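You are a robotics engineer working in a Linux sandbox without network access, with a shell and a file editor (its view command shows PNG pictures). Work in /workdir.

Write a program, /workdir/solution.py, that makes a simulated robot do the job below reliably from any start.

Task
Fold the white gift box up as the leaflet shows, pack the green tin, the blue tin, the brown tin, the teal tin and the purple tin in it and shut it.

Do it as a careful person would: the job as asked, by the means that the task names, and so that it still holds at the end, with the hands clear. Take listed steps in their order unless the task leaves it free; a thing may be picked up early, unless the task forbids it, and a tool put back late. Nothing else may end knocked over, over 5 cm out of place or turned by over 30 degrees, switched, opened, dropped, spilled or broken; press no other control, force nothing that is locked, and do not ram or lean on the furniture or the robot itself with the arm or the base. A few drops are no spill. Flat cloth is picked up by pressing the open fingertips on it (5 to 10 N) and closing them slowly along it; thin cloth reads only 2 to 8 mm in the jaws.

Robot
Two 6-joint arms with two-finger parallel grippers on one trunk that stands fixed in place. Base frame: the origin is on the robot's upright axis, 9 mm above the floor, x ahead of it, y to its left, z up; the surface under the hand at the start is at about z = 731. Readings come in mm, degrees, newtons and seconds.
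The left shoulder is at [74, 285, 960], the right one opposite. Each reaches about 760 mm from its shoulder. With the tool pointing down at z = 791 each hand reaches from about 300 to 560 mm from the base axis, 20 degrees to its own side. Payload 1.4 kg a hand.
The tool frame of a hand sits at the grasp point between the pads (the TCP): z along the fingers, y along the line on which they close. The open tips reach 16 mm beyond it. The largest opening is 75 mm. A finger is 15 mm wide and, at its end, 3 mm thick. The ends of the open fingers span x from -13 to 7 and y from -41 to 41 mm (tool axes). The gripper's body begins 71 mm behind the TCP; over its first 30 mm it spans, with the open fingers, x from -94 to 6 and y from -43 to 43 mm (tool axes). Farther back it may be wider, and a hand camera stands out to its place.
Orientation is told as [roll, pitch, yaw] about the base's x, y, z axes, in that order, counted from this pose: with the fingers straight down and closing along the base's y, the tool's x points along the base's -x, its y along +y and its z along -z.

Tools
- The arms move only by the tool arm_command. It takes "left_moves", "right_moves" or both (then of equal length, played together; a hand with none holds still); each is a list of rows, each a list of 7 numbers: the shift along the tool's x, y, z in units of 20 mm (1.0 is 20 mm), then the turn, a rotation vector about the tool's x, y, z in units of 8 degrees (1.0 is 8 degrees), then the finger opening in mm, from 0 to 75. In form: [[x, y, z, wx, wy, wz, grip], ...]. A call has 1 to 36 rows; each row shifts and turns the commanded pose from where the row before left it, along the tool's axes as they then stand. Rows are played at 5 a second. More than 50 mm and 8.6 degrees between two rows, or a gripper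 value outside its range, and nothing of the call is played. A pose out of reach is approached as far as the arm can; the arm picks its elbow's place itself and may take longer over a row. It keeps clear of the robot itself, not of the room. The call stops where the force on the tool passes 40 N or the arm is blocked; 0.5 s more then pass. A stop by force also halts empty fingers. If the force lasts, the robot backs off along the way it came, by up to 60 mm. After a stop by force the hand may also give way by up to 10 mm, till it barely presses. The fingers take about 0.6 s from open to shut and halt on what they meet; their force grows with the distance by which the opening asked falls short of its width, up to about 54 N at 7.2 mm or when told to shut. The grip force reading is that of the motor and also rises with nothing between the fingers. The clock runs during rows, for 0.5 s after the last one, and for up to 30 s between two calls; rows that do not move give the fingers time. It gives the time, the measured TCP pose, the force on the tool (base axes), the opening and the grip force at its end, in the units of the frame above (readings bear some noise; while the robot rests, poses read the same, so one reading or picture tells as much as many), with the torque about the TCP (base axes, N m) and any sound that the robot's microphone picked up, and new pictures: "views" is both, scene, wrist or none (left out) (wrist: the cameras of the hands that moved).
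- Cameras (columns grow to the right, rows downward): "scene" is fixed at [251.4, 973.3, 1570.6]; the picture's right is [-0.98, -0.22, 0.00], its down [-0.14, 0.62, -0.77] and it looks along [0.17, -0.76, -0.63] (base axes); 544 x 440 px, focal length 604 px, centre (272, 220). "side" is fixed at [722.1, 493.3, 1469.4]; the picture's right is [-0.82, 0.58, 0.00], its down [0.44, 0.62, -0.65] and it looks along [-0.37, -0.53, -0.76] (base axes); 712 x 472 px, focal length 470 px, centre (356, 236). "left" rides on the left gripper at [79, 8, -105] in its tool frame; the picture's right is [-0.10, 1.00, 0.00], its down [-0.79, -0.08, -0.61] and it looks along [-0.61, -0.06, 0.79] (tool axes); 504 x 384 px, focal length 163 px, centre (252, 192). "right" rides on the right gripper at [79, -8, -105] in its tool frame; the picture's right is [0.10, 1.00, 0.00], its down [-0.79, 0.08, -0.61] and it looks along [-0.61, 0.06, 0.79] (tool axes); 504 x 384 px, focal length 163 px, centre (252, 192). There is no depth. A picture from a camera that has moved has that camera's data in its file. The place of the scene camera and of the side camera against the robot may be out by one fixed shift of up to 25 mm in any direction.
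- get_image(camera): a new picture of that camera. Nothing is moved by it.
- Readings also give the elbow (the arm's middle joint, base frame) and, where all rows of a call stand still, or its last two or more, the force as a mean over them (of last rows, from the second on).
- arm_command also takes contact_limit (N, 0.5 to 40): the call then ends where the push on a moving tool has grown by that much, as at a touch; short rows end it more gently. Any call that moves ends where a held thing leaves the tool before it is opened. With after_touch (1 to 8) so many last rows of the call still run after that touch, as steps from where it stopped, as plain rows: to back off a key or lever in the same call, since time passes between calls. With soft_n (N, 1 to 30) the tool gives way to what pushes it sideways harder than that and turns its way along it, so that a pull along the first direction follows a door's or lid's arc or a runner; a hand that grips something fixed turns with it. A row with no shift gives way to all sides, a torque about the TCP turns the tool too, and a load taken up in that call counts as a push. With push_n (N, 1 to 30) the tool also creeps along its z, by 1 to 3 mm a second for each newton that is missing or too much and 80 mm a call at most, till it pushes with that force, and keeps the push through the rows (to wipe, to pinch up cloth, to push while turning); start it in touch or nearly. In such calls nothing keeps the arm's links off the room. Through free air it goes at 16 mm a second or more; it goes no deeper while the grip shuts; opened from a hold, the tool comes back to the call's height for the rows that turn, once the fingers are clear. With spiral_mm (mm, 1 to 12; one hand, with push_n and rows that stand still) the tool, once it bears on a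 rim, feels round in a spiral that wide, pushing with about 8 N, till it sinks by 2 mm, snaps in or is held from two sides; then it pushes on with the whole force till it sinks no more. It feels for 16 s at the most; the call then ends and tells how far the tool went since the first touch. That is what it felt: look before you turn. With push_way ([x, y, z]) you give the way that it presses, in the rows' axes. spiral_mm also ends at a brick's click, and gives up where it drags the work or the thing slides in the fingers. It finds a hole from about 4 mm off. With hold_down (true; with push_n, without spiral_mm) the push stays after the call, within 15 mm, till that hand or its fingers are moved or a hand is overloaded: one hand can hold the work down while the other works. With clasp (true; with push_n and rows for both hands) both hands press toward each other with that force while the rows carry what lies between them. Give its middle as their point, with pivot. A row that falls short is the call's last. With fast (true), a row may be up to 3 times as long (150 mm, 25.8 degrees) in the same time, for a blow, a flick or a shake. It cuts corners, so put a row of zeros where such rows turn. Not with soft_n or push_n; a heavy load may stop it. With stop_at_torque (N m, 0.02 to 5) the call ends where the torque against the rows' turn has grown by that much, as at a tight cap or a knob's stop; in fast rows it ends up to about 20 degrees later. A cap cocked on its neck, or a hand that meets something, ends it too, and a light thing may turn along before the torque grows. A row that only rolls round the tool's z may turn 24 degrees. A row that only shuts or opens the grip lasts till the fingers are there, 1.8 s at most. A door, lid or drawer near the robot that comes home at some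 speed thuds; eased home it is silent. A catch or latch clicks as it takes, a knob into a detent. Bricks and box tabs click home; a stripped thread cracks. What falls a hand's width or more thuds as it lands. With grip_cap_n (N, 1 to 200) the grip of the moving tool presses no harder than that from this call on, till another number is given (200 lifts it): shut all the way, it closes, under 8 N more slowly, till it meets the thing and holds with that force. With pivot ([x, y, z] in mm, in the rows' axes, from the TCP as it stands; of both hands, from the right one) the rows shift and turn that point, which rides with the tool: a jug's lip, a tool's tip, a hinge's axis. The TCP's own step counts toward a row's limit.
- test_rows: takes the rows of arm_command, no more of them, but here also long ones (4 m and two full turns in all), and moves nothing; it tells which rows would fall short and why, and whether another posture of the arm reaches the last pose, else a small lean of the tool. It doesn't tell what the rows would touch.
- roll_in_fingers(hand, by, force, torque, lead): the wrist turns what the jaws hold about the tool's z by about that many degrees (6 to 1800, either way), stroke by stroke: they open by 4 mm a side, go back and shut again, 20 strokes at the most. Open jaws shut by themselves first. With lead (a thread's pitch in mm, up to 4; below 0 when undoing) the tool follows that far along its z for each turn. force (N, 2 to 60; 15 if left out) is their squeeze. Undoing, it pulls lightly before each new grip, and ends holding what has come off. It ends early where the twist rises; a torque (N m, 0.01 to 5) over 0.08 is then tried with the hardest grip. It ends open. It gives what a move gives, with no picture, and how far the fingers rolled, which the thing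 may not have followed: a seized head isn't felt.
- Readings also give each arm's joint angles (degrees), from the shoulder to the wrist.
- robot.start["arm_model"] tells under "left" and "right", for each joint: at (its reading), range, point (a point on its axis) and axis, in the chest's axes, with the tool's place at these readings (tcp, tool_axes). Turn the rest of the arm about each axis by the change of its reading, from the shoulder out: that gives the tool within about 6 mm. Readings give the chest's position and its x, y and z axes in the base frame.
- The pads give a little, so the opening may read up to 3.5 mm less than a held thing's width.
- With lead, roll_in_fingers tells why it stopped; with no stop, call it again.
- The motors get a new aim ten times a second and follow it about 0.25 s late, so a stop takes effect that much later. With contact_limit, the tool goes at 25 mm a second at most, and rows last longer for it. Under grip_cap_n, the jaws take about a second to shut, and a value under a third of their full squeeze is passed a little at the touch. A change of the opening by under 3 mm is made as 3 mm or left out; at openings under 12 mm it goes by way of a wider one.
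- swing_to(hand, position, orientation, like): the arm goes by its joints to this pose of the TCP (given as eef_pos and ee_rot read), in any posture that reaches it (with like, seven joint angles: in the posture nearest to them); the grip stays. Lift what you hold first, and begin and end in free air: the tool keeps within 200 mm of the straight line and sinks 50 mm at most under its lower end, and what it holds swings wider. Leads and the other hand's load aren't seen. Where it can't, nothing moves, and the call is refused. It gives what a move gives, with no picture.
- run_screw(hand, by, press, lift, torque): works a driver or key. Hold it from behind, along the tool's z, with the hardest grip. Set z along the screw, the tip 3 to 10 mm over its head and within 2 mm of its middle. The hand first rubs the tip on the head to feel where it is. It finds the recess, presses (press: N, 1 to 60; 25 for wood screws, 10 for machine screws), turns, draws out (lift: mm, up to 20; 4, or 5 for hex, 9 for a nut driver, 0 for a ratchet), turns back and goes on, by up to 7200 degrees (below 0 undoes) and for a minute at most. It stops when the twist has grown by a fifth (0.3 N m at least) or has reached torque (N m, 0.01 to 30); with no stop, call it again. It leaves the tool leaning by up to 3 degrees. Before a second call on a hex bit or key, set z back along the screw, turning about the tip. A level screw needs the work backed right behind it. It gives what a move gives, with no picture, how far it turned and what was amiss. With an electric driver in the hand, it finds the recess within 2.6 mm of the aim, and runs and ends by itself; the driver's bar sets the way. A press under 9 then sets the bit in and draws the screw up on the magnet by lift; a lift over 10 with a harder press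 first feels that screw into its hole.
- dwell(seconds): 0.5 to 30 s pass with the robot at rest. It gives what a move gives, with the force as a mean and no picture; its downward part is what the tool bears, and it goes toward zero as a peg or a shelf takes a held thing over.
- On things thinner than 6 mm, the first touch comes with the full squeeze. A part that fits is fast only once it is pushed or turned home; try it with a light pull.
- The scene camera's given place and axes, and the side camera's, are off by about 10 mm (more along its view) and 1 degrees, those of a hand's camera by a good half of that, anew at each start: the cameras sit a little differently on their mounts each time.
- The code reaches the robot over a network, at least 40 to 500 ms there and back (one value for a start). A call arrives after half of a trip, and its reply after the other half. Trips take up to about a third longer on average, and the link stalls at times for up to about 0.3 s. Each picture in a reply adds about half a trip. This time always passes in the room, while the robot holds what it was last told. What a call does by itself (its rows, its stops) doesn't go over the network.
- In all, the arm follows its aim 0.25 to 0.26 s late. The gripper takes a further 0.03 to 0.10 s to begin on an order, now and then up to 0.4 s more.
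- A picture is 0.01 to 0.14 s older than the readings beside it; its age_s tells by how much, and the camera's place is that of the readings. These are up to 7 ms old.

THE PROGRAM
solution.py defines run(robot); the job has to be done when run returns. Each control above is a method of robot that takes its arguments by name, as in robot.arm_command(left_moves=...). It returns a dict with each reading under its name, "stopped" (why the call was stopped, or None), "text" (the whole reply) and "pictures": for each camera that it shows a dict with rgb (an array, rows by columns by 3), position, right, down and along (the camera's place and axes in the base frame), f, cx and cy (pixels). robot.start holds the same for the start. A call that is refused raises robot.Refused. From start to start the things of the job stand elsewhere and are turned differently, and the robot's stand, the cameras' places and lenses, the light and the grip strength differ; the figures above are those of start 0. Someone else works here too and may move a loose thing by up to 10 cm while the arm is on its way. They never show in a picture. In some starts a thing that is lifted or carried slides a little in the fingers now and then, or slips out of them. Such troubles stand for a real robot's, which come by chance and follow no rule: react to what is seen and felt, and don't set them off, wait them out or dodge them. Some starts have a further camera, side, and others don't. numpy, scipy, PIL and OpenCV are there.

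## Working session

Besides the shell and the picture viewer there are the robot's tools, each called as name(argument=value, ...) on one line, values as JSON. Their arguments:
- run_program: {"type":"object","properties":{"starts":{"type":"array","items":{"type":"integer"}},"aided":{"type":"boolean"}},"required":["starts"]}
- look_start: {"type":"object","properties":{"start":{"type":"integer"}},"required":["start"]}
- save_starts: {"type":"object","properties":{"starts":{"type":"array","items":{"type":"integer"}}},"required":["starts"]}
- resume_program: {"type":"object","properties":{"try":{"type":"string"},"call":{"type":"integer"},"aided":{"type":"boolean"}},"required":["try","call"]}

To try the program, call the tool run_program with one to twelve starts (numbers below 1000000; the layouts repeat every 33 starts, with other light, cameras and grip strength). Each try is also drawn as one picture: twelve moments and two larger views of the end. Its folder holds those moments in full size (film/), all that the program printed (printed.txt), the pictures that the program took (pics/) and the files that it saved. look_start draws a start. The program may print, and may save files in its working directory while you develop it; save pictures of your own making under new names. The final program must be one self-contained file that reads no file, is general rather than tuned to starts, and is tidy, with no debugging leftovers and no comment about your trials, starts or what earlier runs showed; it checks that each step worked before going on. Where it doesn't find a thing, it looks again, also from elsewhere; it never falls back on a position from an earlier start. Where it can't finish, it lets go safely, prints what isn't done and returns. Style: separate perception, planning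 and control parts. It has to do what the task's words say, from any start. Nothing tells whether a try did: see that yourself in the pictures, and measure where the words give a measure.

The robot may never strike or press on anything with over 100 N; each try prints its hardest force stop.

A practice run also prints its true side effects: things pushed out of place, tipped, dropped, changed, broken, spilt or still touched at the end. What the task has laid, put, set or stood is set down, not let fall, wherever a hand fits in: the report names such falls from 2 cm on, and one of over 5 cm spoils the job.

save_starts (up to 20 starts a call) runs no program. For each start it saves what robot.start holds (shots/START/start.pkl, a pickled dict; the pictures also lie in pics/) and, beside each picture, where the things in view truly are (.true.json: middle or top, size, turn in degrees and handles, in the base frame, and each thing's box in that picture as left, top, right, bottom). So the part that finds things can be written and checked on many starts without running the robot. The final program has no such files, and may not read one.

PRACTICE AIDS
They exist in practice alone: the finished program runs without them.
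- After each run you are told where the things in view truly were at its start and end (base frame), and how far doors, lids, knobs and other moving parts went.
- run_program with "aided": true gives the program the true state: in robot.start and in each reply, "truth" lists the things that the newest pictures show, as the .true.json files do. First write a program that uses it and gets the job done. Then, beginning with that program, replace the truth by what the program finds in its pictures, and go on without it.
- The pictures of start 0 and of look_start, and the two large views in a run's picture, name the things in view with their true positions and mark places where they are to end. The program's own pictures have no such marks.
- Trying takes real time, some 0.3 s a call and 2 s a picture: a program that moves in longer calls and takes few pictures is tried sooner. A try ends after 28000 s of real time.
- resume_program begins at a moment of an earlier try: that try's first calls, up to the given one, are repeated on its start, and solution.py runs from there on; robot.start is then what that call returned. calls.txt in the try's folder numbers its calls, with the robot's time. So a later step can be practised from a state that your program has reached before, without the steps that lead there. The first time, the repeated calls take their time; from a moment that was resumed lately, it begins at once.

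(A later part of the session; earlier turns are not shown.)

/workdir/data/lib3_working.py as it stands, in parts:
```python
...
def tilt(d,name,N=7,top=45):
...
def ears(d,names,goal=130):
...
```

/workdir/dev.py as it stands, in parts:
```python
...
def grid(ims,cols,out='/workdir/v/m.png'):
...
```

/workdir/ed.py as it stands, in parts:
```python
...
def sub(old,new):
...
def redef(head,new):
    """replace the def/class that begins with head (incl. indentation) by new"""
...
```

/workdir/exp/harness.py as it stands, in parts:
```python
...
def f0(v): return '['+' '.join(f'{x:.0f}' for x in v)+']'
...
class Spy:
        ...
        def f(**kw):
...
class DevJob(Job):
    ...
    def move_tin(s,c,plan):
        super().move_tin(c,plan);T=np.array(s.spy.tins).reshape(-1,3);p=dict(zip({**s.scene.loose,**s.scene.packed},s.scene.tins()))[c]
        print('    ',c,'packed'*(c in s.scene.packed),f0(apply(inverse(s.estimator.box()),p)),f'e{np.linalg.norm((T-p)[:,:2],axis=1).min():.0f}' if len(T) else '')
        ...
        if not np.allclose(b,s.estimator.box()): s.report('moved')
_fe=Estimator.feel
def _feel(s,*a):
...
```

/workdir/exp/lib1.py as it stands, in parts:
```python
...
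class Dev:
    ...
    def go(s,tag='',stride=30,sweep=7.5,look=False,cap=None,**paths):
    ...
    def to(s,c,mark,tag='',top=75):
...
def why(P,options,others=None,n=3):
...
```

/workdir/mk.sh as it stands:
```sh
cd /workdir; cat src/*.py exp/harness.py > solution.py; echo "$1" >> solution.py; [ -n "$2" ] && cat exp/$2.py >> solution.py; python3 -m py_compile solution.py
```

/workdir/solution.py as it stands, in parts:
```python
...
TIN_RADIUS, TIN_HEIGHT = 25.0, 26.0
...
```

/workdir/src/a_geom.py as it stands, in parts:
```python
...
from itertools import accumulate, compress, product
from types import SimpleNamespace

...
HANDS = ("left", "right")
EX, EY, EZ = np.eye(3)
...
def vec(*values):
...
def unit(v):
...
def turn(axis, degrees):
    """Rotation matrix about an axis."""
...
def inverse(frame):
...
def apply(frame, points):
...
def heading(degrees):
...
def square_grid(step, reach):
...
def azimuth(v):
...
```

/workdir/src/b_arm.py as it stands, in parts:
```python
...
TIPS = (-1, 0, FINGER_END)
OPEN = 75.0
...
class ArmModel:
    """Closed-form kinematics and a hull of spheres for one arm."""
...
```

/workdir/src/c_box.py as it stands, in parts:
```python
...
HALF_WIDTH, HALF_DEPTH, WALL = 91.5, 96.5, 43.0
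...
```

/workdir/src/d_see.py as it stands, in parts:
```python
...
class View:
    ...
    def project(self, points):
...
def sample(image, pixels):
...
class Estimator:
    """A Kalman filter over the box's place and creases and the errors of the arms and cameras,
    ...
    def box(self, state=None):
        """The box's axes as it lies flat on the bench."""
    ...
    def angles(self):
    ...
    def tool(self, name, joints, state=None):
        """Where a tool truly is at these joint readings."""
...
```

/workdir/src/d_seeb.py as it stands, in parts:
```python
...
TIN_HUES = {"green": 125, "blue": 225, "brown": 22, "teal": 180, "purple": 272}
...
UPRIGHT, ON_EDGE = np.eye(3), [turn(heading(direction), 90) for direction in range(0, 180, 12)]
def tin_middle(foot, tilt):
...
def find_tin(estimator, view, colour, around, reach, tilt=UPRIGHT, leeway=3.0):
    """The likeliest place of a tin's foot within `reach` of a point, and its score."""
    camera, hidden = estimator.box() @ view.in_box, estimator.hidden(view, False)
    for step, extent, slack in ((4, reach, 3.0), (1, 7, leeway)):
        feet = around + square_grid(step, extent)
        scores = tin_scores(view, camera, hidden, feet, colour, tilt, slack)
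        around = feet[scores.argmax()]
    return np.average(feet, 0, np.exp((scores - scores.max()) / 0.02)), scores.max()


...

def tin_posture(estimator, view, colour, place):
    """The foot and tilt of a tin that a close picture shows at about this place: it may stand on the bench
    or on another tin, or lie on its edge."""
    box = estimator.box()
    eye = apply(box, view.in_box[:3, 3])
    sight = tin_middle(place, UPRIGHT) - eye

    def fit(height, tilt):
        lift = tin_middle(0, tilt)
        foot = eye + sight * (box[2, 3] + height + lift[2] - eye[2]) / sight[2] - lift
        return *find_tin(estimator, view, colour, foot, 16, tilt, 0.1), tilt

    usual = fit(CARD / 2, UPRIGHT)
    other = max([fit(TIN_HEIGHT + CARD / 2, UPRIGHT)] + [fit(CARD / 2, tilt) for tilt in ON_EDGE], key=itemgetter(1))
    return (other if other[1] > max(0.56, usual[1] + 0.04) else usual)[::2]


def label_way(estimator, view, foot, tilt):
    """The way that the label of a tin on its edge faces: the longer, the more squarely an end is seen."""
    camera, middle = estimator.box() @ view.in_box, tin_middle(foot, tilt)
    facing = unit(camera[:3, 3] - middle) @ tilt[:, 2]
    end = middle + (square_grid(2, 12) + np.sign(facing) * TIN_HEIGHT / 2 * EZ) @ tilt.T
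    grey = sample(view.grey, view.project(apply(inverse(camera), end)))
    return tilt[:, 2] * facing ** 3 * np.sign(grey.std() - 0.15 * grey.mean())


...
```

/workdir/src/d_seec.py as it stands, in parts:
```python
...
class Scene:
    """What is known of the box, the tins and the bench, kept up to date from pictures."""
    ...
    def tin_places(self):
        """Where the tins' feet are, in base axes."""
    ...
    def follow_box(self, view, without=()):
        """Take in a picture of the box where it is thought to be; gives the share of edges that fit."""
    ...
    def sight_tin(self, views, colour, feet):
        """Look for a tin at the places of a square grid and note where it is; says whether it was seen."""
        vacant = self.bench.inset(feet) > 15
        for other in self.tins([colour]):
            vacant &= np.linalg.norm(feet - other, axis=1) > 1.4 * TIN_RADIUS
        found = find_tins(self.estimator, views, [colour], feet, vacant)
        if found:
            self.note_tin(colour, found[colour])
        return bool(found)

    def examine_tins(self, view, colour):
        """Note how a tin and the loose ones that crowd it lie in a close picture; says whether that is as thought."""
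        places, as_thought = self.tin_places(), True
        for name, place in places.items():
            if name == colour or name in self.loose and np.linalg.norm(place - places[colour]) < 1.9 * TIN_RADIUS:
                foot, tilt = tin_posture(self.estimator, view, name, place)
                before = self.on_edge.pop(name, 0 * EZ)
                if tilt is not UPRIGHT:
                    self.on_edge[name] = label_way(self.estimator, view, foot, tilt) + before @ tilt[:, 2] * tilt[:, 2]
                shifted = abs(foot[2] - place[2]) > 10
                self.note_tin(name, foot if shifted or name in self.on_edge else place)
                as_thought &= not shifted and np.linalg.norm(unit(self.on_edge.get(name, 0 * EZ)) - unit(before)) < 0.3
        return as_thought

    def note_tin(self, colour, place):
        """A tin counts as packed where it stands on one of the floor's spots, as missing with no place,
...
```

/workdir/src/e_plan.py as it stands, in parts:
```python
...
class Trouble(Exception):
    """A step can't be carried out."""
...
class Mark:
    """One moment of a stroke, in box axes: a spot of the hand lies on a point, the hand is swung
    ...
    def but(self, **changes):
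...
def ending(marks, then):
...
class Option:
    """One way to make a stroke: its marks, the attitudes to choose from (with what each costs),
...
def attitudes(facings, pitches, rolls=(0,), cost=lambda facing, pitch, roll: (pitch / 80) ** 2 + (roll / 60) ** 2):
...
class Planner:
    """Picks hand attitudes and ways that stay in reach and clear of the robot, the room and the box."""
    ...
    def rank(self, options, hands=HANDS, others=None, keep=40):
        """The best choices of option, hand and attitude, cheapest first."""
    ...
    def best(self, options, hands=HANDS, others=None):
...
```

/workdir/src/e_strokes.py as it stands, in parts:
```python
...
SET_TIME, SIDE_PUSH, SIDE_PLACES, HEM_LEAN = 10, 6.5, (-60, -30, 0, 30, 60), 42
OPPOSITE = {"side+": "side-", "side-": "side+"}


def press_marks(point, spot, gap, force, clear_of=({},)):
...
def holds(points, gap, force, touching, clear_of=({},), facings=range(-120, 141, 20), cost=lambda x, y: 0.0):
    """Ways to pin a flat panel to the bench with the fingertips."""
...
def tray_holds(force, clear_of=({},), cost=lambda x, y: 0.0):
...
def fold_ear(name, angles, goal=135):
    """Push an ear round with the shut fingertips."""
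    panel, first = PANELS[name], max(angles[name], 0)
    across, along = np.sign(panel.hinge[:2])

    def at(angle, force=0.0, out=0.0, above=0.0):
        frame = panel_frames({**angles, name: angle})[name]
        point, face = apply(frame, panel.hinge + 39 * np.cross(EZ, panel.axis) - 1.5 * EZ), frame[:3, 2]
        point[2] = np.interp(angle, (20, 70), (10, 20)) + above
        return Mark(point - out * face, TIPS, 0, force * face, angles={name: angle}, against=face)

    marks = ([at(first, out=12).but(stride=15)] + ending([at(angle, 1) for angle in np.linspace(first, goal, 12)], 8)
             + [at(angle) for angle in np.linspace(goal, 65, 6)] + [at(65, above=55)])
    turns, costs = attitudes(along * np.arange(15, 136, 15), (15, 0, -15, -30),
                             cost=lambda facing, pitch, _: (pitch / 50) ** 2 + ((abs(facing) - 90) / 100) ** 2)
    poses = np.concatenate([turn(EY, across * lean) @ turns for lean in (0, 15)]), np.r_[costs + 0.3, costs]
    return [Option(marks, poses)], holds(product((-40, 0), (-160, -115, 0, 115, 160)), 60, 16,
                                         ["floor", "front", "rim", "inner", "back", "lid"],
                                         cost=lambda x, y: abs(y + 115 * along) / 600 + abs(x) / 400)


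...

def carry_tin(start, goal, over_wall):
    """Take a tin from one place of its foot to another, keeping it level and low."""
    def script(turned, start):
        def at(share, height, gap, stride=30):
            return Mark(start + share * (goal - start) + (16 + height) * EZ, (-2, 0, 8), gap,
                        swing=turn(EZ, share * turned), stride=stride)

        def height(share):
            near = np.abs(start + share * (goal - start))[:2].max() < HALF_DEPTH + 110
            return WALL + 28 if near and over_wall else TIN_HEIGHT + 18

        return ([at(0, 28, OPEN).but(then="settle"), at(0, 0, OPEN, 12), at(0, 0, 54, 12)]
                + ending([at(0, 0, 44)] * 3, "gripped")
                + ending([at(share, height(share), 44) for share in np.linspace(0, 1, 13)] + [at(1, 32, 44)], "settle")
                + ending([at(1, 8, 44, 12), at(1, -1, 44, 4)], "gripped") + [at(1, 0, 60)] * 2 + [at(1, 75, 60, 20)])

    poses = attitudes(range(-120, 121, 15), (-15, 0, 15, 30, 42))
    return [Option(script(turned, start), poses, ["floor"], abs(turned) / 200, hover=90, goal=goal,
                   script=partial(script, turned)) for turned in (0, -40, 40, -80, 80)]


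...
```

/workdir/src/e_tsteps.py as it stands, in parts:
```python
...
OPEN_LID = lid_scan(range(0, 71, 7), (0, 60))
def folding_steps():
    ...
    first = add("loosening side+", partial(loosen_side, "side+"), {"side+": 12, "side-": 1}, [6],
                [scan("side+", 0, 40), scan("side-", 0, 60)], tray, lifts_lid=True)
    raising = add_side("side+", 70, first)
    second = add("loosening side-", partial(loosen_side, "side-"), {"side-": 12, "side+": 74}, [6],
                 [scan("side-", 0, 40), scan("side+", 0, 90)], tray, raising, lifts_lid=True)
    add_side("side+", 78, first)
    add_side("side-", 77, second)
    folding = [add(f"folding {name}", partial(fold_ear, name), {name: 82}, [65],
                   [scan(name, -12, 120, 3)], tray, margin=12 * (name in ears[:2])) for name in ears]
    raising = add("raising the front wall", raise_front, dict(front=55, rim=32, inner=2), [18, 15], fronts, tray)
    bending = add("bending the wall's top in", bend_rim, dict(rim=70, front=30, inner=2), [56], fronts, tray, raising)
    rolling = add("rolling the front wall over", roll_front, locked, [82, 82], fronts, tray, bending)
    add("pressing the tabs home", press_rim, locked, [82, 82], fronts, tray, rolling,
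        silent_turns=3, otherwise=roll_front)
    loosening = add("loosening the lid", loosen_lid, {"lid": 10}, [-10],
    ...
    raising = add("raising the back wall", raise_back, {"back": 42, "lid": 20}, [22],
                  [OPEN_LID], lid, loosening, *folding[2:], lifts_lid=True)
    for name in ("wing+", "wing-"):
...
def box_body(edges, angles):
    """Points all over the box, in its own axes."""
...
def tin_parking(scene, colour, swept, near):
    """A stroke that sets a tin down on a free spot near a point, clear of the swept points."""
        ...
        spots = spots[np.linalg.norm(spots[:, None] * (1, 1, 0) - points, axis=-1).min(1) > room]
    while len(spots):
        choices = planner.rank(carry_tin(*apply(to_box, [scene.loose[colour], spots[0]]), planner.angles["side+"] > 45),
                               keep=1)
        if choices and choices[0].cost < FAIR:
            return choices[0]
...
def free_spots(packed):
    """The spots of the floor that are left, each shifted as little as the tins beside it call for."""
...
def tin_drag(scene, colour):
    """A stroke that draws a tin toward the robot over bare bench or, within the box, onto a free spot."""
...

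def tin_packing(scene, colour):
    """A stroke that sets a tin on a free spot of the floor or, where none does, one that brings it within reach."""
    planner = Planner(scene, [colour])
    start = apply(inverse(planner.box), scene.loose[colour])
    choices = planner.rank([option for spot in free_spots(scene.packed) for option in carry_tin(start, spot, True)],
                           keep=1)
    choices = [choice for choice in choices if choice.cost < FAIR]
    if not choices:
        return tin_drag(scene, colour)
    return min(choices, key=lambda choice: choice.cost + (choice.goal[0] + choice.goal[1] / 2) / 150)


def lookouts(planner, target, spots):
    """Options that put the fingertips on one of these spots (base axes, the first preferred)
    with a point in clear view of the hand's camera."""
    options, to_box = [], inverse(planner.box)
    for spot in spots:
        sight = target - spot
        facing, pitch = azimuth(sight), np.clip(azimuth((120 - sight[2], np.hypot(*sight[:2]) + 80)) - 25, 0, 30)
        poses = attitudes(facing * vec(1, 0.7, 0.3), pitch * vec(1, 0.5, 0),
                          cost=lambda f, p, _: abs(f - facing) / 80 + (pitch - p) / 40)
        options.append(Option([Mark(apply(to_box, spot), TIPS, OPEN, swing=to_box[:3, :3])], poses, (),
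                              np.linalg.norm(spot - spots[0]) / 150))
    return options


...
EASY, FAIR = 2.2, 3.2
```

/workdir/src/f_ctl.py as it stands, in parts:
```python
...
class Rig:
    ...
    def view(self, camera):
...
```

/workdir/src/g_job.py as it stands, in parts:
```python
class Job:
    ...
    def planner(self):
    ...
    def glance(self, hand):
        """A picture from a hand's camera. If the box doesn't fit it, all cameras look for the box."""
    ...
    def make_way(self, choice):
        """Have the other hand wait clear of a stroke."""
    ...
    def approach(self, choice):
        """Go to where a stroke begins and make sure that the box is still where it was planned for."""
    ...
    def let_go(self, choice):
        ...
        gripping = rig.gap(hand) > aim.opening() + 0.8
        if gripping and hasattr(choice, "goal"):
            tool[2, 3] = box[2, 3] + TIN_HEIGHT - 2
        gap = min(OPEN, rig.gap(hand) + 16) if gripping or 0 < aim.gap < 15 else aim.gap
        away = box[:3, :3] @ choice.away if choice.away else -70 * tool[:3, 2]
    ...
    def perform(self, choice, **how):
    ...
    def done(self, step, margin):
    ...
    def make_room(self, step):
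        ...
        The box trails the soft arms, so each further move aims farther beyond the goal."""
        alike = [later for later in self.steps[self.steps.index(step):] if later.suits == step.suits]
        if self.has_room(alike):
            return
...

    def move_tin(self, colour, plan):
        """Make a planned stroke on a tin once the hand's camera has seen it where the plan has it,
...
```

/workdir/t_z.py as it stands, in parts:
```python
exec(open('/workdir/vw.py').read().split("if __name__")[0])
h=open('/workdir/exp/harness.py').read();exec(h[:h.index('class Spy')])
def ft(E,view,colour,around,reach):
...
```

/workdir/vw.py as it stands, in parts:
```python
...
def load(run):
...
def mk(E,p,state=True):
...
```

```bash
cd /workdir && python3 - <<'E'
exec(open('/workdir/ed.py').read())
sub("from types import","from operator import itemgetter\nfrom types import")
redef('def carry_tin','''
def carry_marks(start, goal, turned, over_wall, width, level):
    """Grip a tin of this width at some level, carry it low from one place of its foot to another and let it go."""
    def at(share, height, spare, stride=30):
        return Mark(start + share * (goal - start) + (level + height) * EZ, (-2, 0, 8), width + spare,
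                    swing=turn(EZ, share * turned), stride=stride)

    def height(share):
        near = np.abs(start + share * (goal - start))[:2].max() < HALF_DEPTH + 110
        return WALL + 28 if near and over_wall else TIN_HEIGHT + 18

    return ([at(0, 28, 25).but(then="settle"), at(0, 0, 25, 12), at(0, 0, 4, 12)]
            + ending([at(0, 0, -6)] * 3, "gripped")
            + ending([at(share, height(share), -6) for share in np.linspace(0, 1, 13)] + [at(1, 32, -6)], "settle")
            + ending([at(1, 8, -6, 12), at(1, -1, -6, 4)], "gripped") + [at(1, 0, 10)] * 2)


def carry_tin(start, goal, over_wall, level=16):
    """Move a tin that stands."""
    def script(turned, start):
        marks = carry_marks(start, goal, turned, over_wall, 2 * TIN_RADIUS, level)
        return marks + [marks[-1].but(point=marks[-1].point + 75 * EZ, stride=20)]

    poses = attitudes(range(-120, 121, 15), (-15, 0, 15, 30, 42))
    return [Option(script(turned, start), poses, ["floor"], abs(turned) / 200, hover=90, goal=goal, level=level,
                   script=partial(script, turned)) for turned in TIN_TURNS]


def right_tin(label, start, goal, over_wall, level=36):
    """Take a tin that lies on its edge by its ends, set it down short of a place and tip it over, label up."""
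    def script(turned, start):
        back = turn(EZ, turned) @ label
        marks = carry_marks(start, goal + (TIN_RADIUS + TIN_HEIGHT / 2) * back, turned, over_wall, TIN_HEIGHT, level)
        return marks + [marks[-1].but(point=marks[-1].point + above * EZ - along * back, gap=OPEN, stride=stride)
                        for along, above, stride in ((0, 10, 20), (58, 10, 4), (58, 60, 20))]

    poses = attitudes(azimuth(label) + vec(90, -90), (-15, 0, 15, 30, 42))
    return [Option(script(turned, start), poses, ["floor"], abs(turned) / 200, hover=100, goal=goal, level=level,
                   script=partial(script, turned)) for turned in TIN_TURNS]
''')
sub('''OPPOSITE = {"side+": "side-", "side-": "side+"}
''','''OPPOSITE = {"side+": "side-", "side-": "side+"}
TIN_TURNS = (0, -40, 40, -80, 80)
''')
sub('''        if gripping and hasattr(choice, "goal"):
            tool[2, 3] = box[2, 3] + TIN_HEIGHT - 2
''','''        if gripping and hasattr(choice, "level"):
            tool[2, 3] = box[2, 3] + choice.level + 8
''')
sub("vacant &= np.linalg.norm(feet - other, axis=1) > 1.4 * TIN_RADIUS","vacant &= np.linalg.norm((feet - other) * (1, 1, 2), axis=1) > 1.4 * TIN_RADIUS")
sub('''    while len(spots):
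        choices = planner.rank(carry_tin(*apply(to_box, [scene.loose[colour], spots[0]]), planner.angles["side+"] > 45),
                               keep=1)
''','''    carry = partial(right_tin, to_box[:3, :3] @ unit(scene.on_edge[colour])) if colour in scene.on_edge else carry_tin
    while len(spots):
        choices = planner.rank(carry(*apply(to_box, [scene.loose[colour], spots[0]]), planner.angles["side+"] > 45),
                               keep=1)
''')
E
cat > t_pose2.py <<'E'
"""t_pose2.py RUN colour a b: examine on the recorded close views"""
exec(open('/workdir/vw.py').read().split("if __name__")[0])
run,colour=sys.argv[1:3];a,b=map(int,sys.argv[3:5]);E,vs=load(run);S=Scene(E)
for p in vs:
    if a<=p['n']<=b and p['name'] in HANDS and colour in p['doing']:
        v=mk(E,p);q=vs[min(p['k']+1,len(vs)-1)];S.loose,S.packed=dict(p['loose']),dict(p['packed']);S.follow_box(v);S.on_edge={}
        if colour not in S.tin_places() or np.linalg.norm(apply(E.box(),v.in_box[:3,3])-S.tin_places()[colour])>290: continue
        S.note_tin(colour,find_tin(E,v,colour,S.tin_places()[colour],32)[0])
        t=time.time();r=S.examine_tins(v,colour);w=S.on_edge.get(colour)
        print(p['n'],r,S.tin_places()[colour].round(),'' if w is None else f'az{azimuth(w):.0f} w{np.linalg.norm(w):.3f}',*[c for c in S.on_edge if c!=colour],f'{time.time()-t:.1f}s')
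E
python3 t_pose2.py 115_start229 blue 846 1420 | paste - - - ; python3 - <<'E'
import pickle,glob
R=[r for f in sorted(glob.glob('/tmp/pose_*.pkl')) for r in pickle.load(open(f,'rb'))]
for r in R:
    if r[5]<260 and max(r[7],r[8])>r[6]-.02 and not(r[0]=='115_start229' and r[3]=='blue'): print(r[0],r[1],r[2][:2],r[3],'h%.0f d%.0f up%.2f st%.2f ly%.2f a%d e%.0f'%r[4:])
E
```

```text
849 True [ 352. -201.  739.]  0.3s	854 False [ 346. -191.  741.] az54 w0.135 0.3s	857 False [ 350. -195.  767.]  0.3s
887 False [376. -70. 741.] az150 w0.055 0.1s	970 False [377. -70. 740.] az162 w0.003 0.2s	973 True [383. -84. 739.]  0.2s
1008 False [380. -70. 741.] az162 w0.003 0.2s	1013 False [377. -69. 741.] az162 w0.000 0.2s	1016 False [378. -68. 741.] az162 w0.028 0.2s
1021 False [379. -69. 741.] az162 w0.000 0.2s	1042 False [379. -68. 741.] az-18 w0.018 0.2s	1057 False [372. -76. 741.] az-6 w0.000 0.1s
1078 False [374. -76. 741.] az174 w0.120 0.2s	1099 False [370. -82. 741.] az6 w0.000 0.2s	1102 False [370. -82. 741.] az174 w0.138 0.2s
1105 True [376. -90. 739.]  0.2s	1126 False [368. -80. 741.] az18 w0.001 0.2s	1129 False [369. -81. 741.] az18 w0.083 0.2s
1150 False [363. -73. 741.] az6 w0.000 0.2s	1155 True [371. -60. 739.]  0.2s	1160 False [362. -71. 741.] az-174 w0.000 0.2s
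1165 True [372. -59. 739.]  0.2s	1174 False [362. -73. 741.] az6 w0.000 0.2s	1177 False [363. -72. 741.] az-174 w0.105 0.2s
1180 False [363. -72. 741.] az-174 w0.000 0.2s	1183 False [364. -72. 741.] az-174 w0.030 0.2s	1192 False [364. -72. 741.] az-174 w0.000 0.2s
1195 False [364. -73. 741.] az6 w0.001 0.2s	1216 False [364. -73. 741.] az-174 w0.000 0.2s	1219 False [363. -72. 741.] az-174 w0.298 0.2s
1224 False [364. -71. 741.] az-174 w0.096 0.2s	1229 False [364. -71. 741.] az6 w0.001 0.2s	1238 False [364. -72. 741.] az6 w0.005 0.2s
1241 False [363. -72. 741.] az-174 w0.316 0.2s	1246 False [364. -72. 741.] az-174 w0.096 0.2s	1251 False [363. -71. 741.] az6 w0.001 0.2s
1260 False [362. -72. 741.] az-174 w0.011 0.2s	1265 False [363. -73. 741.] az-174 w0.178 0.2s	1270 False [361. -72. 741.] az-174 w0.073 0.2s
1275 False [362. -73. 741.] az-174 w0.157 0.2s	1284 False [362. -73. 741.] az-174 w0.024 0.2s	1289 False [363. -73. 741.] az6 w0.042 0.2s
1292 False [362. -73. 741.] az6 w0.002 0.2s	1313 True [367. -73. 740.]  0.2s	1318 False [359. -65. 741.] az-174 w0.032 0.2s
1321 True [368. -74. 740.]  0.2s	1324 False [360. -65. 741.] az-174 w0.036 0.2s	1333 True [367. -74. 740.]  0.2s
1336 True [368. -95. 740.]  0.2s	1345 False [361. -64. 741.] az-174 w0.030 0.2s	1348 False [363. -64. 741.] az6 w0.016 0.2s
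1369 False [359. -62. 741.] az-174 w0.021 0.2s	1374 True [360. -67. 740.]  0.2s	1385 False [323. -83. 741.] az-174 w0.015 0.2s
1390 False [323. -83. 741.] az-174 w0.173 0.2s	1413 False [437. 113. 741.] az-174 w0.150 0.2s	
099_start74 710 ri green h16 d220 up0.58 st0.33 ly0.58 a120 e2
099_start74 792 ri teal h25 d260 up0.59 st0.50 ly0.92 a60 e3
099_start74 795 ri teal h25 d184 up0.57 st0.35 ly0.84 a60 e3
099_start74 818 ri teal h16 d208 up0.49 st0.20 ly0.58 a144 e63
112_start173 684 ri green h16 d231 up0.63 st0.37 ly0.63 a120 e2
112_start184 865 ri brown h16 d200 up0.63 st0.39 ly0.63 a144 e6
112_start194 729 ri blue h16 d219 up0.61 st0.33 ly0.59 a132 e2
115_start202 924 ri purple h16 d195 up0.29 st0.30 ly0.41 a156 e10
```

```bash
cd /workdir && python3 - <<'E'
exec(open('/workdir/ed.py').read())
sub("""    for step, extent, slack in ((4, reach, 3.0), (1, 7, leeway)):""","""    for step, extent in ((1 + leeway, reach), (1, 7)):""")
sub("colour, tilt, slack)","colour, tilt, leeway)")
sub("foot, 16, tilt, 0.1), tilt","foot, 20, tilt, 0.2), tilt")
sub("""    return tilt[:, 2] * facing ** 3 * np.sign(grey.std() - 0.15 * grey.mean())""","""    abs(facing) > .2 and print("   T", round(azimuth(tilt[:,2]*facing)), round(abs(facing),2), (np.percentile(np.abs(np.diff(grey)), (50,75)) / grey.mean()*100).round(),end=' ')
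    return tilt[:, 2] * facing ** 3 * np.sign(grey.std() - 0.15 * grey.mean())""")
E
python3 t_pose2.py 115_start229 blue 846 1420 > /tmp/o.txt; head -3 /tmp/o.txt; grep -c True /tmp/o.txt; grep -o 'T -*[0-9]* [0-9.]* \[[^]]*\]' /tmp/o.txt | sort -k2n | paste - - - - - - - -;  python3 t_pose2.py 099_start74 teal 780 820
```

```text
849 True [ 352. -201.  739.]  0.6s
   T -126 0.52 [ 4. 10.] 854 False [ 344. -186.  741.] az-126 w0.137 0.5s
857 False [ 350. -195.  767.]  0.5s
8
T -174 0.22 [5. 8.]	T -174 0.25 [ 6. 12.]	T -174 0.28 [ 6. 12.]	T -174 0.29 [ 7. 13.]	T -174 0.31 [ 7. 13.]	T -174 0.31 [ 8. 14.]	T -174 0.31 [ 8. 14.]	T -174 0.32 [10. 19.]
T -174 0.33 [11. 20.]	T -174 0.42 [14. 25.]	T -174 0.47 [12. 20.]	T -174 0.53 [10. 20.]	T -174 0.54 [13. 29.]	T -174 0.56 [14. 27.]	T -174 0.56 [15. 30.]	T -174 0.67 [16. 31.]
T -174 0.68 [15. 31.]	T -126 0.52 [ 4. 10.]	T -30 0.38 [1. 2.]	T -18 0.26 [1. 2.]	T -18 0.31 [2. 2.]	T -6 0.49 [2. 4.]	T 6 0.25 [1. 2.]	T 6 0.35 [3. 5.]
T 6 0.46 [3. 5.]	T 6 0.46 [3. 5.]	T 18 0.44 [2. 4.]	T 150 0.23 [ 7. 12.]	T 174 0.52 [12. 21.]			
783 True [ 726. -369.  739.]  0.3s
786 True [ 607. -304.  739.]  0.2s
789 True [ 715. -366.  739.]  0.2s
792 True [ 629. -330.  739.]  0.2s
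   T 150 0.55 [3. 8.] 795 False [ 676. -360.  740.] az-30 w0.171 0.3s
   T -126 0.61 [ 6. 12.] 818 False [458. -18. 740.] az-126 w0.222 0.2s
```

```bash
cd /workdir && cat > /tmp/e.py <<'E'
exec(open('/workdir/vw.py').read().split("if __name__")[0])
E,vs=load('115_start229');S=Scene(E)
for p in vs:
    if p['n'] in (849,854,857,866):
        v=mk(E,p);S.loose=dict(p['loose']);S.follow_box(v);q,s=find_tin(E,v,'blue',S.loose.get('blue',vec(350,-195,739)),32);eye=apply(E.box(),v.in_box[:3,3])
        print(p['n'],'eye',eye,'q',q,round(s,2),[(f.round(),round(float(s),2)) for f,s in (find_tin(E,v,'blue',q+z*EZ,50,UPRIGHT,.2) for z in (1,27))])
E
python3 /tmp/e.py
```

```text
849 eye [377.6 -45.9 891.5] q [ 351.7 -200.9  739.5] 0.45 [(array([ 349., -233.,  740.]), 0.68), (array([ 352., -206.,  766.]), 0.82)]
854 eye [ 364.1 -337.1  915. ] q [ 346.4 -199.5  739.5] 0.47 [(array([ 340., -172.,  740.]), 0.63), (array([ 348., -195.,  766.]), 0.84)]
857 eye [293.4 -76.  913.5] q [ 364.1 -197.7  739.5] 0.52 [(array([ 356., -212.,  740.]), 0.64), (array([ 350., -195.,  766.]), 0.9)]
866 eye [ 332.5 -308.5  914.3] q [ 343.8 -175.2  739.2] 0.83 [(array([ 348., -178.,  740.]), 0.65), (array([ 349., -194.,  766.]), 0.9)]
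```

```bash
cd /workdir && python3 - <<'E'
exec(open('/workdir/ed.py').read())
sub("    sight = tin_middle(place, UPRIGHT) - eye\n","    sight = tin_middle(find_tin(estimator, view, colour, place, 48)[0], UPRIGHT) - eye\n")
import re
s=open('src/d_seeb.py').read();s=re.sub(r'    abs\(facing\) > .2 and print.*\n','',s);open('src/d_seeb.py','w').write(s)
E
python3 t_pose2.py 115_start229 blue 846 1420 > /tmp/o.txt; head -3 /tmp/o.txt; grep -c True /tmp/o.txt;python3 t_pose2.py 099_start74 teal 790 820
cat > /tmp/f.py <<'E'
exec(open('/workdir/vw.py').read().split("if __name__")[0])
import os
R={c:[] for c in TIN_HUES};bad=0;n=0
for run in sorted(os.listdir('/workdir/runs')):
  if not run.startswith(('115','112')) or run.endswith('229'): continue
  E,vs=load(run);S=Scene(E)
  for p in vs:
    if p['name'] in HANDS and p['doing'].startswith('pack'):
        c=p['doing'].split()[2];q=vs[min(p['k']+1,len(vs)-1)];v=mk(E,p);S.loose,S.packed=dict(p['loose']),dict(p['packed'])
        if c not in S.tin_places(): continue
        S.follow_box(v);f,s=find_tin(E,v,c,S.tin_places()[c],24);cam=E.box()@v.in_box
        if s<.55 or np.linalg.norm(cam[:3,3]-f)>290: continue
        facing=unit(cam[:3,3]-f-13*EZ)[2];g=sample(v.grey,v.project(apply(inverse(cam),f+26*EZ+square_grid(2,12))))
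        R[c].append(np.median(np.abs(np.diff(g)))/g.mean()/facing*100);n+=1
        S.on_edge={}
        if not S.examine_tins(v,c): print('FALSE',run,p['n'],c,S.on_edge)
print(n)
for c,r in R.items(): print(c,np.percentile(r,(2,10,50,90)))
E
python3 /tmp/f.py
```

```text
849 False [ 352. -206.  767.]  0.7s
854 False [ 348. -195.  767.]  0.5s
857 False [ 350. -195.  767.]  0.5s
7
792 False [ 674. -354.  740.] az-30 w0.840 0.3s
795 False [ 676. -360.  740.] az-30 w0.171 0.3s
818 False [458. -18. 740.] az-126 w0.222 0.3s
250
green [ 5.7  7.1  8.3 10.9]
blue [ 7.3  9.4 13.2 16.3]
brown [3.5 4.2 6.7 9.1]
teal [3.5 3.9 4.6 5.8]
purple [6.  6.2 7.7 9.2]
```

```bash
cd /workdir && cat > /tmp/c.py <<'E'
exec(open('/workdir/vw.py').read().split("if __name__")[0])
ims=[]
for run,ns,c in (('115_start229',[1413],vec(400,70,766)),('099_start74',[792,795],vec(675,-357,766)),('099_start74',[818],vec(458,-18,766))):
  E,vs=load(run)
  for p in vs:
    if p['n'] in ns:
        v=mk(E,p);cam=E.box()@v.in_box;u=v.project(apply(inverse(cam),c)).astype(int);r=80 if p['n']==1413 else 45
        I=np.pad(v.rgb[...,::-1],((90,90),(90,90),(0,0)))[u[1]+90-r:u[1]+90+r,u[0]+90-r:u[0]+90+r]
        ims.append(cv2.resize(I,(260,260),interpolation=cv2.INTER_CUBIC))
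grid(ims,4)
E
python3 /tmp/c.py
```

```text
(no output)
```

View /workdir/v/m.png

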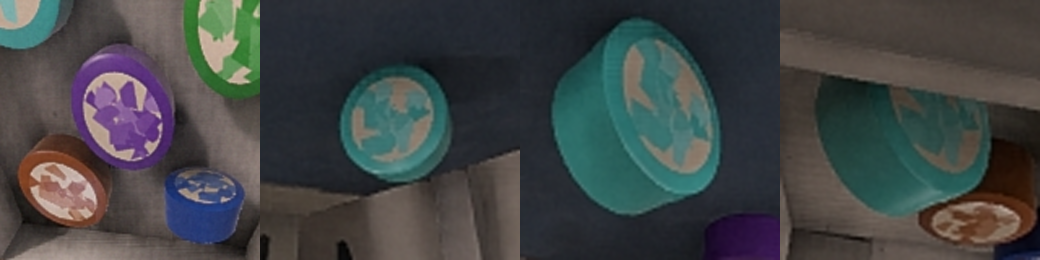

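```bash
cd /workdir && python3 - <<'E'
exec(open('/workdir/ed.py').read())
redef('def label_way','''
def label_way(estimator, view, foot, tilt):
    """The way that the patchy label of a tin on its edge faces: the longer, the more squarely an end is seen."""
    camera, middle = estimator.box() @ view.in_box, tin_middle(foot, tilt)
    facing = unit(camera[:3, 3] - middle) @ tilt[:, 2]
    ring = middle + (16 * heading(np.arange(0, 361, 20)) + np.sign(facing) * TIN_HEIGHT / 2 * EZ) @ tilt.T
    colours = sample(view.colour, view.project(apply(inverse(camera), ring)))
    changes = np.linalg.norm(np.diff(unit(colours), axis=0), axis=1)
    LOG.append((round(azimuth(tilt[:,2]*facing)), round(abs(facing),2), np.percentile(changes,65)))
    return tilt[:, 2] * facing ** 3 * np.sign(np.percentile(changes, 65) - 0.06)
''')
E
sed -i 's/^R={c/LOG=[];R={c/; s/        R\[c\].append(.*/        label_way(E,v,f,UPRIGHT);R[c].append(LOG[-1][2]*100);n+=1;continue/' /tmp/f.py; python3 /tmp/f.py
sed 's/^run,colour/LOG=[];run,colour/; s/^        print(p.*//' t_pose2.py > /tmp/g.py; echo 'print(*[f"{a}/{b}:{c*100:.0f}" for a,b,c in sorted(LOG) if b>.15])' >> /tmp/g.py; python3 /tmp/g.py 115_start229 blue 846 1420;python3 /tmp/g.py 099_start74 teal 790 820
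```

```text
250
green [ 3.6  4.8  8.3 11.6]
blue [ 6.8  9.3 13.2 17.3]
brown [ 2.9  5.4  9.2 13.9]
teal [ 6.4  7.4 10.9 12.4]
purple [ 4.8  5.7  8.7 13.4]
-174/0.22:8 -174/0.25:6 -174/0.28:8 -174/0.29:8 -174/0.31:9 -174/0.31:10 -174/0.31:11 -174/0.32:12 -174/0.33:12 -174/0.42:14 -174/0.47:11 -174/0.53:13 -174/0.54:13 -174/0.56:12 -174/0.56:12 -174/0.67:15 -174/0.68:16 -30/0.38:2 -18/0.26:4 -18/0.31:2 -6/0.49:1 6/0.17:4 6/0.25:2 6/0.35:4 6/0.46:3 6/0.46:3 18/0.44:2 174/0.52:19
-126/0.61:5 150/0.55:8 150/0.94:9
```

```bash
cd /workdir && python3 - <<'E'
exec(open('/workdir/ed.py').read())
sub("    LOG.append((round(azimuth(tilt[:,2]*facing)), round(abs(facing),2), np.percentile(changes,65)))\n","")
sub("np.percentile(changes, 65) - 0.06","np.percentile(changes, 65) - 0.045")
sub('''def tin_posture(estimator, view, colour, place):
    """The foot and tilt of a tin that a close picture shows at about this place: it may stand on the bench
    or on another tin, or lie on its edge."""''','''def tin_posture(estimator, view, colour, place, doubt):
    """The foot and tilt of a tin that a close picture shows at about this place. It stands on the bench
    unless it fits better, by more than `doubt`, as standing on another tin or lying on its edge."""''')
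sub("other[1] > max(0.56, usual[1] + 0.04)","other[1] > max(0.52, usual[1]) + doubt")
redef('    def examine_tins','''
    def examine_tin(self, view, colour):
        """Note how a tin lies in a close picture; says whether that is as it was thought to."""
        place, before, label = self.tin_places()[colour], self.on_edge.pop(colour, 0 * EZ), 0 * EZ
        foot, tilt = tin_posture(self.estimator, view, colour, place, -0.03 if before.any() else 0.04)
        if tilt is not UPRIGHT:
            label = self.on_edge[colour] = label_way(self.estimator, view, foot, tilt) + before @ tilt[:, 2] * tilt[:, 2]
        same_level = abs(foot[2] - place[2]) < 10
        self.note_tin(colour, place if same_level and tilt is UPRIGHT else foot)
        return same_level and np.linalg.norm(unit(label) - unit(before)) < 0.3
''')
sub('''            label = self.on_edge[colour] = label_way(self.estimator, view, foot, tilt) + before @ tilt[:, 2] * tilt[:, 2]
''','''            label = label_way(self.estimator, view, foot, tilt) + before @ tilt[:, 2] * tilt[:, 2]
            self.on_edge[colour] = label
''')
redef('    def move_tin','''
    def inspect(self, view, colour):
        """Find a tin in a close picture; says whether it and any that crowd it are as they were thought to be."""
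        scene, expected = self.scene, self.scene.tin_places()[colour]
        if not scene.sight_tin([view], colour, expected + square_grid(5, 130)):
            raise Trouble(f"the {colour} tin isn't where it should be")
        places = scene.tin_places()
        crowd = [name for name in places if np.linalg.norm(places[name] - places[colour]) < 1.8 * TIN_RADIUS]
        return (all([scene.examine_tin(view, name) for name in crowd if name == colour or name in scene.loose])
                and np.linalg.norm(scene.tin_places()[colour] - expected) < 15)

    def move_tin(self, colour, plan):
        """Make a planned stroke on a tin once the hand's camera has seen it as the plan has it,
        and see where the stroke has left it. Where there is no plan, a close look may show why."""
        scene = self.scene
        for _ in range(self.ATTEMPTS):
            try:
                choice = plan()
            except OutOfReach:
                choice = tin_lookout(scene, colour)
            self.make_way(choice)
            as_planned = self.inspect(self.approach(choice), colour)
            if colour in scene.packed:
                return
            if as_planned and not choice.script:
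                break
            if as_planned:
                choice.marks = choice.script(apply(inverse(self.estimator.box()), scene.loose[colour]))
                self.perform(choice, holding=True)
                scene.on_edge.pop(colour, None)
                scene.note_tin(colour, apply(self.estimator.box(), choice.goal))
                self.inspect(self.glance(choice.hand), colour)
                return
        raise Trouble(f"there is no getting at the {colour} tin")
''')
redef('def tin_packing','''
def tin_packing(scene, colour):
    """A stroke that sets a tin on a free spot of the floor, or first on its bottom in front of the box
    or, where none does, one that brings it within reach."""
    planner = Planner(scene, [colour])
    if colour in scene.on_edge:
        with suppress(OutOfReach):
            body = apply(planner.box, box_body(scene.estimator.edges, planner.angles))
            return tin_parking(scene, colour, body, apply(planner.box, (0, -200, 0)))
        return tin_drag(scene, colour)
    start = apply(inverse(planner.box), scene.loose[colour])
    choices = planner.rank([option for spot in free_spots(scene.packed) for option in carry_tin(start, spot, True)],
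                           keep=1)
    choices = [choice for choice in choices if choice.cost < FAIR]
    if not choices:
        return tin_drag(scene, colour)
    return min(choices, key=lambda choice: choice.cost + (choice.goal[0] + choice.goal[1] / 2) / 150)


def tin_lookout(scene, colour):
    """Where a hand's camera has a close view of a tin."""
    planner = Planner(scene)
    over = Mark(apply(inverse(planner.box), scene.loose[colour] + 100 * EZ), TIPS, OPEN)
    return planner.best([Option([over], attitudes(range(-120, 121, 15), (0, 15, 30, 42)), (), script=None)])
''')
sub("margin=12 * (name in ears[:2])) for name in ears]","margin=12) for name in ears]")
sub("[OPEN_LID], lid, loosening, *folding[2:], lifts_lid=True)","[OPEN_LID], lid, loosening, *folding[2:], lifts_lid=True, margin=7)")
E
grep -h -A1 -E '^13 ' -A8 runs/11[25]_*/printed.txt | grep -o 'back ear[+-]=[0-9/]*' | tr '\n' ' '; python3 - <<'E'
import pickle,glob
exec(open('/workdir/vw.py').read().split("if __name__")[0])
o=[]
for d in sorted(glob.glob('/workdir/runs/11[25]_*')):
    c=pickle.load(open(d+'/14.ck','rb'));E=Estimator({h:ArmModel(h,c['start']) for h in HANDS});E.state,E.covariance=c['E'];a=E.angles()
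    o+=[f"{a[k]:.0f}/{c['spy']['ang'][k]:.0f}" for k in('back ear+','back ear-')]
print(*o)
E
```

```text
81/82 80/82 85/82 85/83 82/83 84/82 81/80 81/82 81/81 78/80 82/82 81/82 84/83 81/81 77/79 75/76 82/83 80/85 84/84 83/83 79/79 80/79 85/82 81/82 80/82 82/83 79/82 83/82 84/83 80/81 80/79 82/82 81/82 82/82 75/72 77/78 85/83 81/83 81/82 81/82
```

```bash
cd /workdir && python3 - <<'E'
exec(open('/workdir/ed.py').read())
sub('''    return [Option(marks, poses)], holds(product((-40, 0), (-160,''','''    if angles["front"] > 10:
        return [Option(marks, poses)], tray_holds(16)
    return [Option(marks, poses)], holds(product((-40, 0), (-160,''')
sub('''        alike = [later for later in self.steps[self.steps.index(step):] if later.suits == step.suits]
''','''        alike = [step] + [later for later in self.steps[self.steps.index(step) + 1:]
                          if later.suits == step.suits and not self.done(later, 0)]
''')
E
sed -i "s/p=dict(zip({\*\*s.scene.loose,\*\*s.scene.packed},s.scene.tins()))\[c\]/p=s.scene.tin_places()[c]/" exp/harness.py
python3 - <<'E'
s=open('/workdir/exp/harness.py').read()
s=s.replace("_fe=Estimator.feel","""_ex=Scene.examine_tin
def _examine(s,v,c):
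    r=_ex(s,v,c)
    if not r or c in s.on_edge: print('     POSTURE',c,r,f0(apply(inverse(s.estimator.box()),s.tin_places()[c])),c in s.on_edge and f'az{azimuth(s.on_edge[c]):.0f} w{np.linalg.norm(s.on_edge[c]):.3f}')
    return r
Scene.examine_tin=_examine
_fe=Estimator.feel""")
open('/workdir/exp/harness.py','w').write(s)
E
./mk.sh "RESUME=[('115_start223',14),('115_start229',18)];STEPS=2"; grep -n "STEPS and" exp/harness.py
```

```text
60:        if at>UNTIL or STEPS and at>=s.at+STEPS: raise Stop
```

resume_program(try="115_start229", call=846, aided=true)

```text
start 229: the program ran to its end; ended at 1900 s after 202 calls; force stops 0; side effects: none; picture: runs/116_start229/film.png
truly, at the start (base frame, mm): white gift box middle [416.0, 241.0, 743.0], turned 38.0 degrees; tin middle [428.0, -57.0, 755.0], turned 12.0 degrees; white gift box inside top [415.0, 243.0, 745.0], turned 38.0 degrees; tin middle [328.0, -68.0, 755.0], turned 100.0 degrees; tin middle [664.0, 49.0, 755.0], turned 164.0 degrees; tin middle [335.0, 24.0, 755.0], turned 119.0 degrees; tin middle [675.0, 181.0, 755.0], turned 81.0 degrees; white gift box back wall middle [342.0, 334.0, 743.0], turned to -0.0 degrees (shut 90.0, open 0.0); white gift box left back ear middle [254.0, 264.0, 743.0], turned to 0.0 degrees (shut 90.0, open 0.0); white gift box left side middle [327.0, 171.0, 743.0], turned to 0.0 degrees (shut 90.0, open 0.0); white gift box lid middle [272.0, 423.0, 743.0], turned to 0.0 degrees (shut 90.0, open 0.0); white gift box right back ear middle [432.0, 404.0, 743.0], turned to 0.0 degrees (shut 90.0, open 0.0); white gift box left lid wing middle [189.0, 361.0, 743.0], turned to 0.0 degrees (shut 90.0, open 0.0); white gift box right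 side middle [505.0, 311.0, 743.0], turned to 0.0 degrees (shut 90.0, open 0.0); white gift box right lid wing middle [352.0, 489.0, 743.0], turned to 0.0 degrees (shut 90.0, open 0.0); white gift box front wall middle [489.0, 148.0, 743.0], turned to -0.0 degrees (shut 90.0, open 0.0)
truly, at the end (base frame, mm): white gift box inside top [408.0, 32.0, 745.0], turned 3.0 degrees; white gift box back wall middle [404.0, 128.0, 765.0], turned to 87.8 degrees (shut 90.0, open 0.0); driftwood stick middle [419.0, -216.0, 750.0], turned -80.0 degrees; leaflet middle [638.0, 474.0, 874.0], turned -75.0 degrees; driftwood stick middle [480.0, -217.0, 750.0], turned -79.0 degrees; stone tree base middle [584.0, -378.0, 871.0], turned -77.0 degrees; white gift box lid middle [408.0, 37.0, 783.0], turned to 94.2 degrees (shut 90.0, open 0.0); driftwood stick middle [533.0, -179.0, 750.0], turned -75.0 degrees; white gift box right lid wing middle [494.0, 39.0, 766.0], turned to 92.7 degrees (shut 90.0, open 0.0); white gift box left lid wing middle [322.0, 31.0, 766.0], turned to 93.5 degrees (shut 90.0, open 0.0); white gift box right side middle [500.0, 35.0, 765.0], turned to 89.4 degrees (shut 90.0, open 0.0); white gift box wall top middle [413.0, -63.0, 787.0], turned to 82.2 degrees (shut 90.0, open 0.0); white gift box left side middle [317.0, 26.0, 765.0], turned to 89.5 degrees (shut 90.0, open 0.0); white gift box front wall middle [413.0, -66.0, 765.0], turned to 89.4 degrees (shut 90.0, open 0.0); white gift box inner wall middle [413.0, -59.0, 766.0], turned to 96.8 degrees (shut 90.0, open 0.0); driftwood stick middle [599.0, -200.0, 750.0], turned -83.0 degrees
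truly, parts that move: white gift box back wall turns from 90 (shut) to 0 (open) degrees: -0 at the start, -0 to 90.6 on the way, 87.8 at the end; white gift box left back ear turns from 90 (shut) to 0 (open) degrees: 0 at the start, -11.1 to 138.1 on the way, 89.4 at the end; white gift box left side turns from 90 (shut) to 0 (open) degrees: 0 at the start, 0 to 139.6 on the way, 89.5 at the end; white gift box lid turns from 90 (shut) to 0 (open) degrees: 0 at the start, -2 to 94.2 on the way, 94.2 at the end; white gift box right back ear turns from 90 (shut) to 0 (open) degrees: 0 at the start, -4.4 to 138 on the way, 89.5 at the end; white gift box left lid wing turns from 90 (shut) to 0 (open) degrees: 0 at the start, 0 to 156.8 on the way, 93.5 at the end; white gift box right side turns from 90 (shut) to 0 (open) degrees: 0 at the start, 0 to 136.5 on the way, 89.4 at the end; white gift box right lid wing turns from 90 (shut) to 0 (open) degrees: 0 at the start, 0 to 155.6 on the way, 92.7 at the end
                                                                                                                                                                                                                                                                                                                                                                                                                                                                                                                                                                                                                                                                                                                                                                                                                                                                                                                                                                                                                                                                                                                                                                                                                                                                                                                                                                                                                              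                                                                                                                                                                                                                                                                                                                                                                                                                                                                                                                                                                                                                                                                                                                                                                                                                                                                                                                                                                                                                                                                                                                                                                    .
```

resume_program(try="115_start223", call=755, aided=true)

```text
start 223: the program ran to its end; ended at 1763 s after 172 calls; force stops 2, the hardest at 40 N; side effects: none; picture: runs/117_start223/film.png
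truly, at the start (base frame, mm): white gift box middle [487.0, 22.0, 749.0], turned -2.0 degrees; tin middle [337.0, -190.0, 761.0], turned 140.0 degrees; white gift box inside top [487.0, 23.0, 751.0], turned -2.0 degrees; tin middle [285.0, -89.0, 761.0], turned -124.0 degrees; tin middle [594.0, -215.0, 761.0], turned 119.0 degrees; tin middle [739.0, -100.0, 761.0], turned -51.0 degrees; tin middle [686.0, -282.0, 761.0], turned -92.0 degrees; white gift box left side middle [374.0, 25.0, 749.0], turned to 0.0 degrees (shut 90.0, open 0.0); white gift box left back ear middle [378.0, 142.0, 749.0], turned to 0.0 degrees (shut 90.0, open 0.0); driftwood stick middle [333.0, -360.0, 756.0], turned -101.0 degrees; white gift box back wall middle [491.0, 140.0, 749.0], turned to -0.0 degrees (shut 90.0, open 0.0); white gift box left front ear middle [371.0, -95.0, 749.0], turned to -0.0 degrees (shut 90.0, open 0.0); white gift box left lid wing middle [390.0, 259.0, 749.0], turned to 0.0 degrees (shut 90.0, open 0.0); driftwood stick middle [390.0, -384.0, 756.0], turned -100.0 degrees; driftwood stick middle [453.0, -368.0, 756.0], turned -96.0 degrees; white gift box inner wall middle [482.0, -146.0, 749.0], turned to 0.0 degrees (shut 90.0, open 0.0)
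truly, at the end (base frame, mm): white gift box middle [388.0, 37.0, 749.0], turned 42.0 degrees; tin middle [275.0, -332.0, 761.0], turned 139.0 degrees; white gift box inside top [387.0, 38.0, 751.0], turned 42.0 degrees; tin middle [286.0, -252.0, 761.0], turned -124.0 degrees; tin middle [594.0, -215.0, 761.0], turned 119.0 degrees; tin middle [739.0, -100.0, 761.0], turned -51.0 degrees; tin middle [686.0, -282.0, 761.0], turned -92.0 degrees; white gift box lid flap middle [222.0, 221.0, 938.0], turned to -4.9 degrees (shut 90.0, open 0.0); white gift box right lid wing middle [337.0, 222.0, 863.0], turned to 93.8 degrees (shut 90.0, open 0.0); white gift box lid middle [265.0, 173.0, 851.0], turned to 13.8 degrees (shut 90.0, open 0.0); driftwood stick middle [333.0, -360.0, 756.0], turned -101.0 degrees; driftwood stick middle [390.0, -384.0, 756.0], turned -100.0 degrees; driftwood stick middle [453.0, -368.0, 756.0], turned -96.0 degrees; white gift box right back ear middle [374.0, 153.0, 771.0], turned to 84.4 degrees (shut 90.0, open 0.0); white gift box left lid wing middle [187.0, 105.0, 854.0], turned to 0.0 degrees (shut 90.0, open 0.0); driftwood stick middle [507.0, -411.0, 756.0], turned -104.0 degrees
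truly, parts that move: white gift box left side turns from 90 (shut) to 0 (open) degrees: 0 at the start, 0 to 138.7 on the way, 89 at the end; white gift box left back ear turns from 90 (shut) to 0 (open) degrees: 0 at the start, -0.8 to 135.5 on the way, 84.5 at the end; white gift box back wall turns from 90 (shut) to 0 (open) degrees: -0 at the start, -1.8 to 90.6 on the way, 40.2 at the end; white gift box left front ear turns from 90 (shut) to 0 (open) degrees: -0 at the start, -9.1 to 133.4 on the way, 89.5 at the end; white gift box left lid wing turns from 90 (shut) to 0 (open) degrees: 0 at the start, 0 to 0 on the way, 0 at the end; white gift box inner wall turns from 90 (shut) to 0 (open) degrees: 0 at the start, 0 to 100.5 on the way, 92.9 at the end; white gift box lid turns from 90 (shut) to 0 (open) degrees: 0 at the start, -0.2 to 33.2 on the way, 13.8 at the end; white gift box right lid wing turns from 90 (shut) to 0 (open) degrees: 0 at the start, -0.3 to 156.9 on the way, 93.8 at the end
                                                                                                                                                                                                                                                                                                                                                                                                                                                                                                                                                                                                                                                                                                                                                                                                                                                                                                                                                                                                                                                                                                                                                                                                                                                                                                                                                                                                                              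                                                                                                                                                                                                                                                                                                                                                                                                                                                                                                                                                                                                                                                                                                                                                                                                                                                                                                                                                                                                                                                                                                                                                                    .
```

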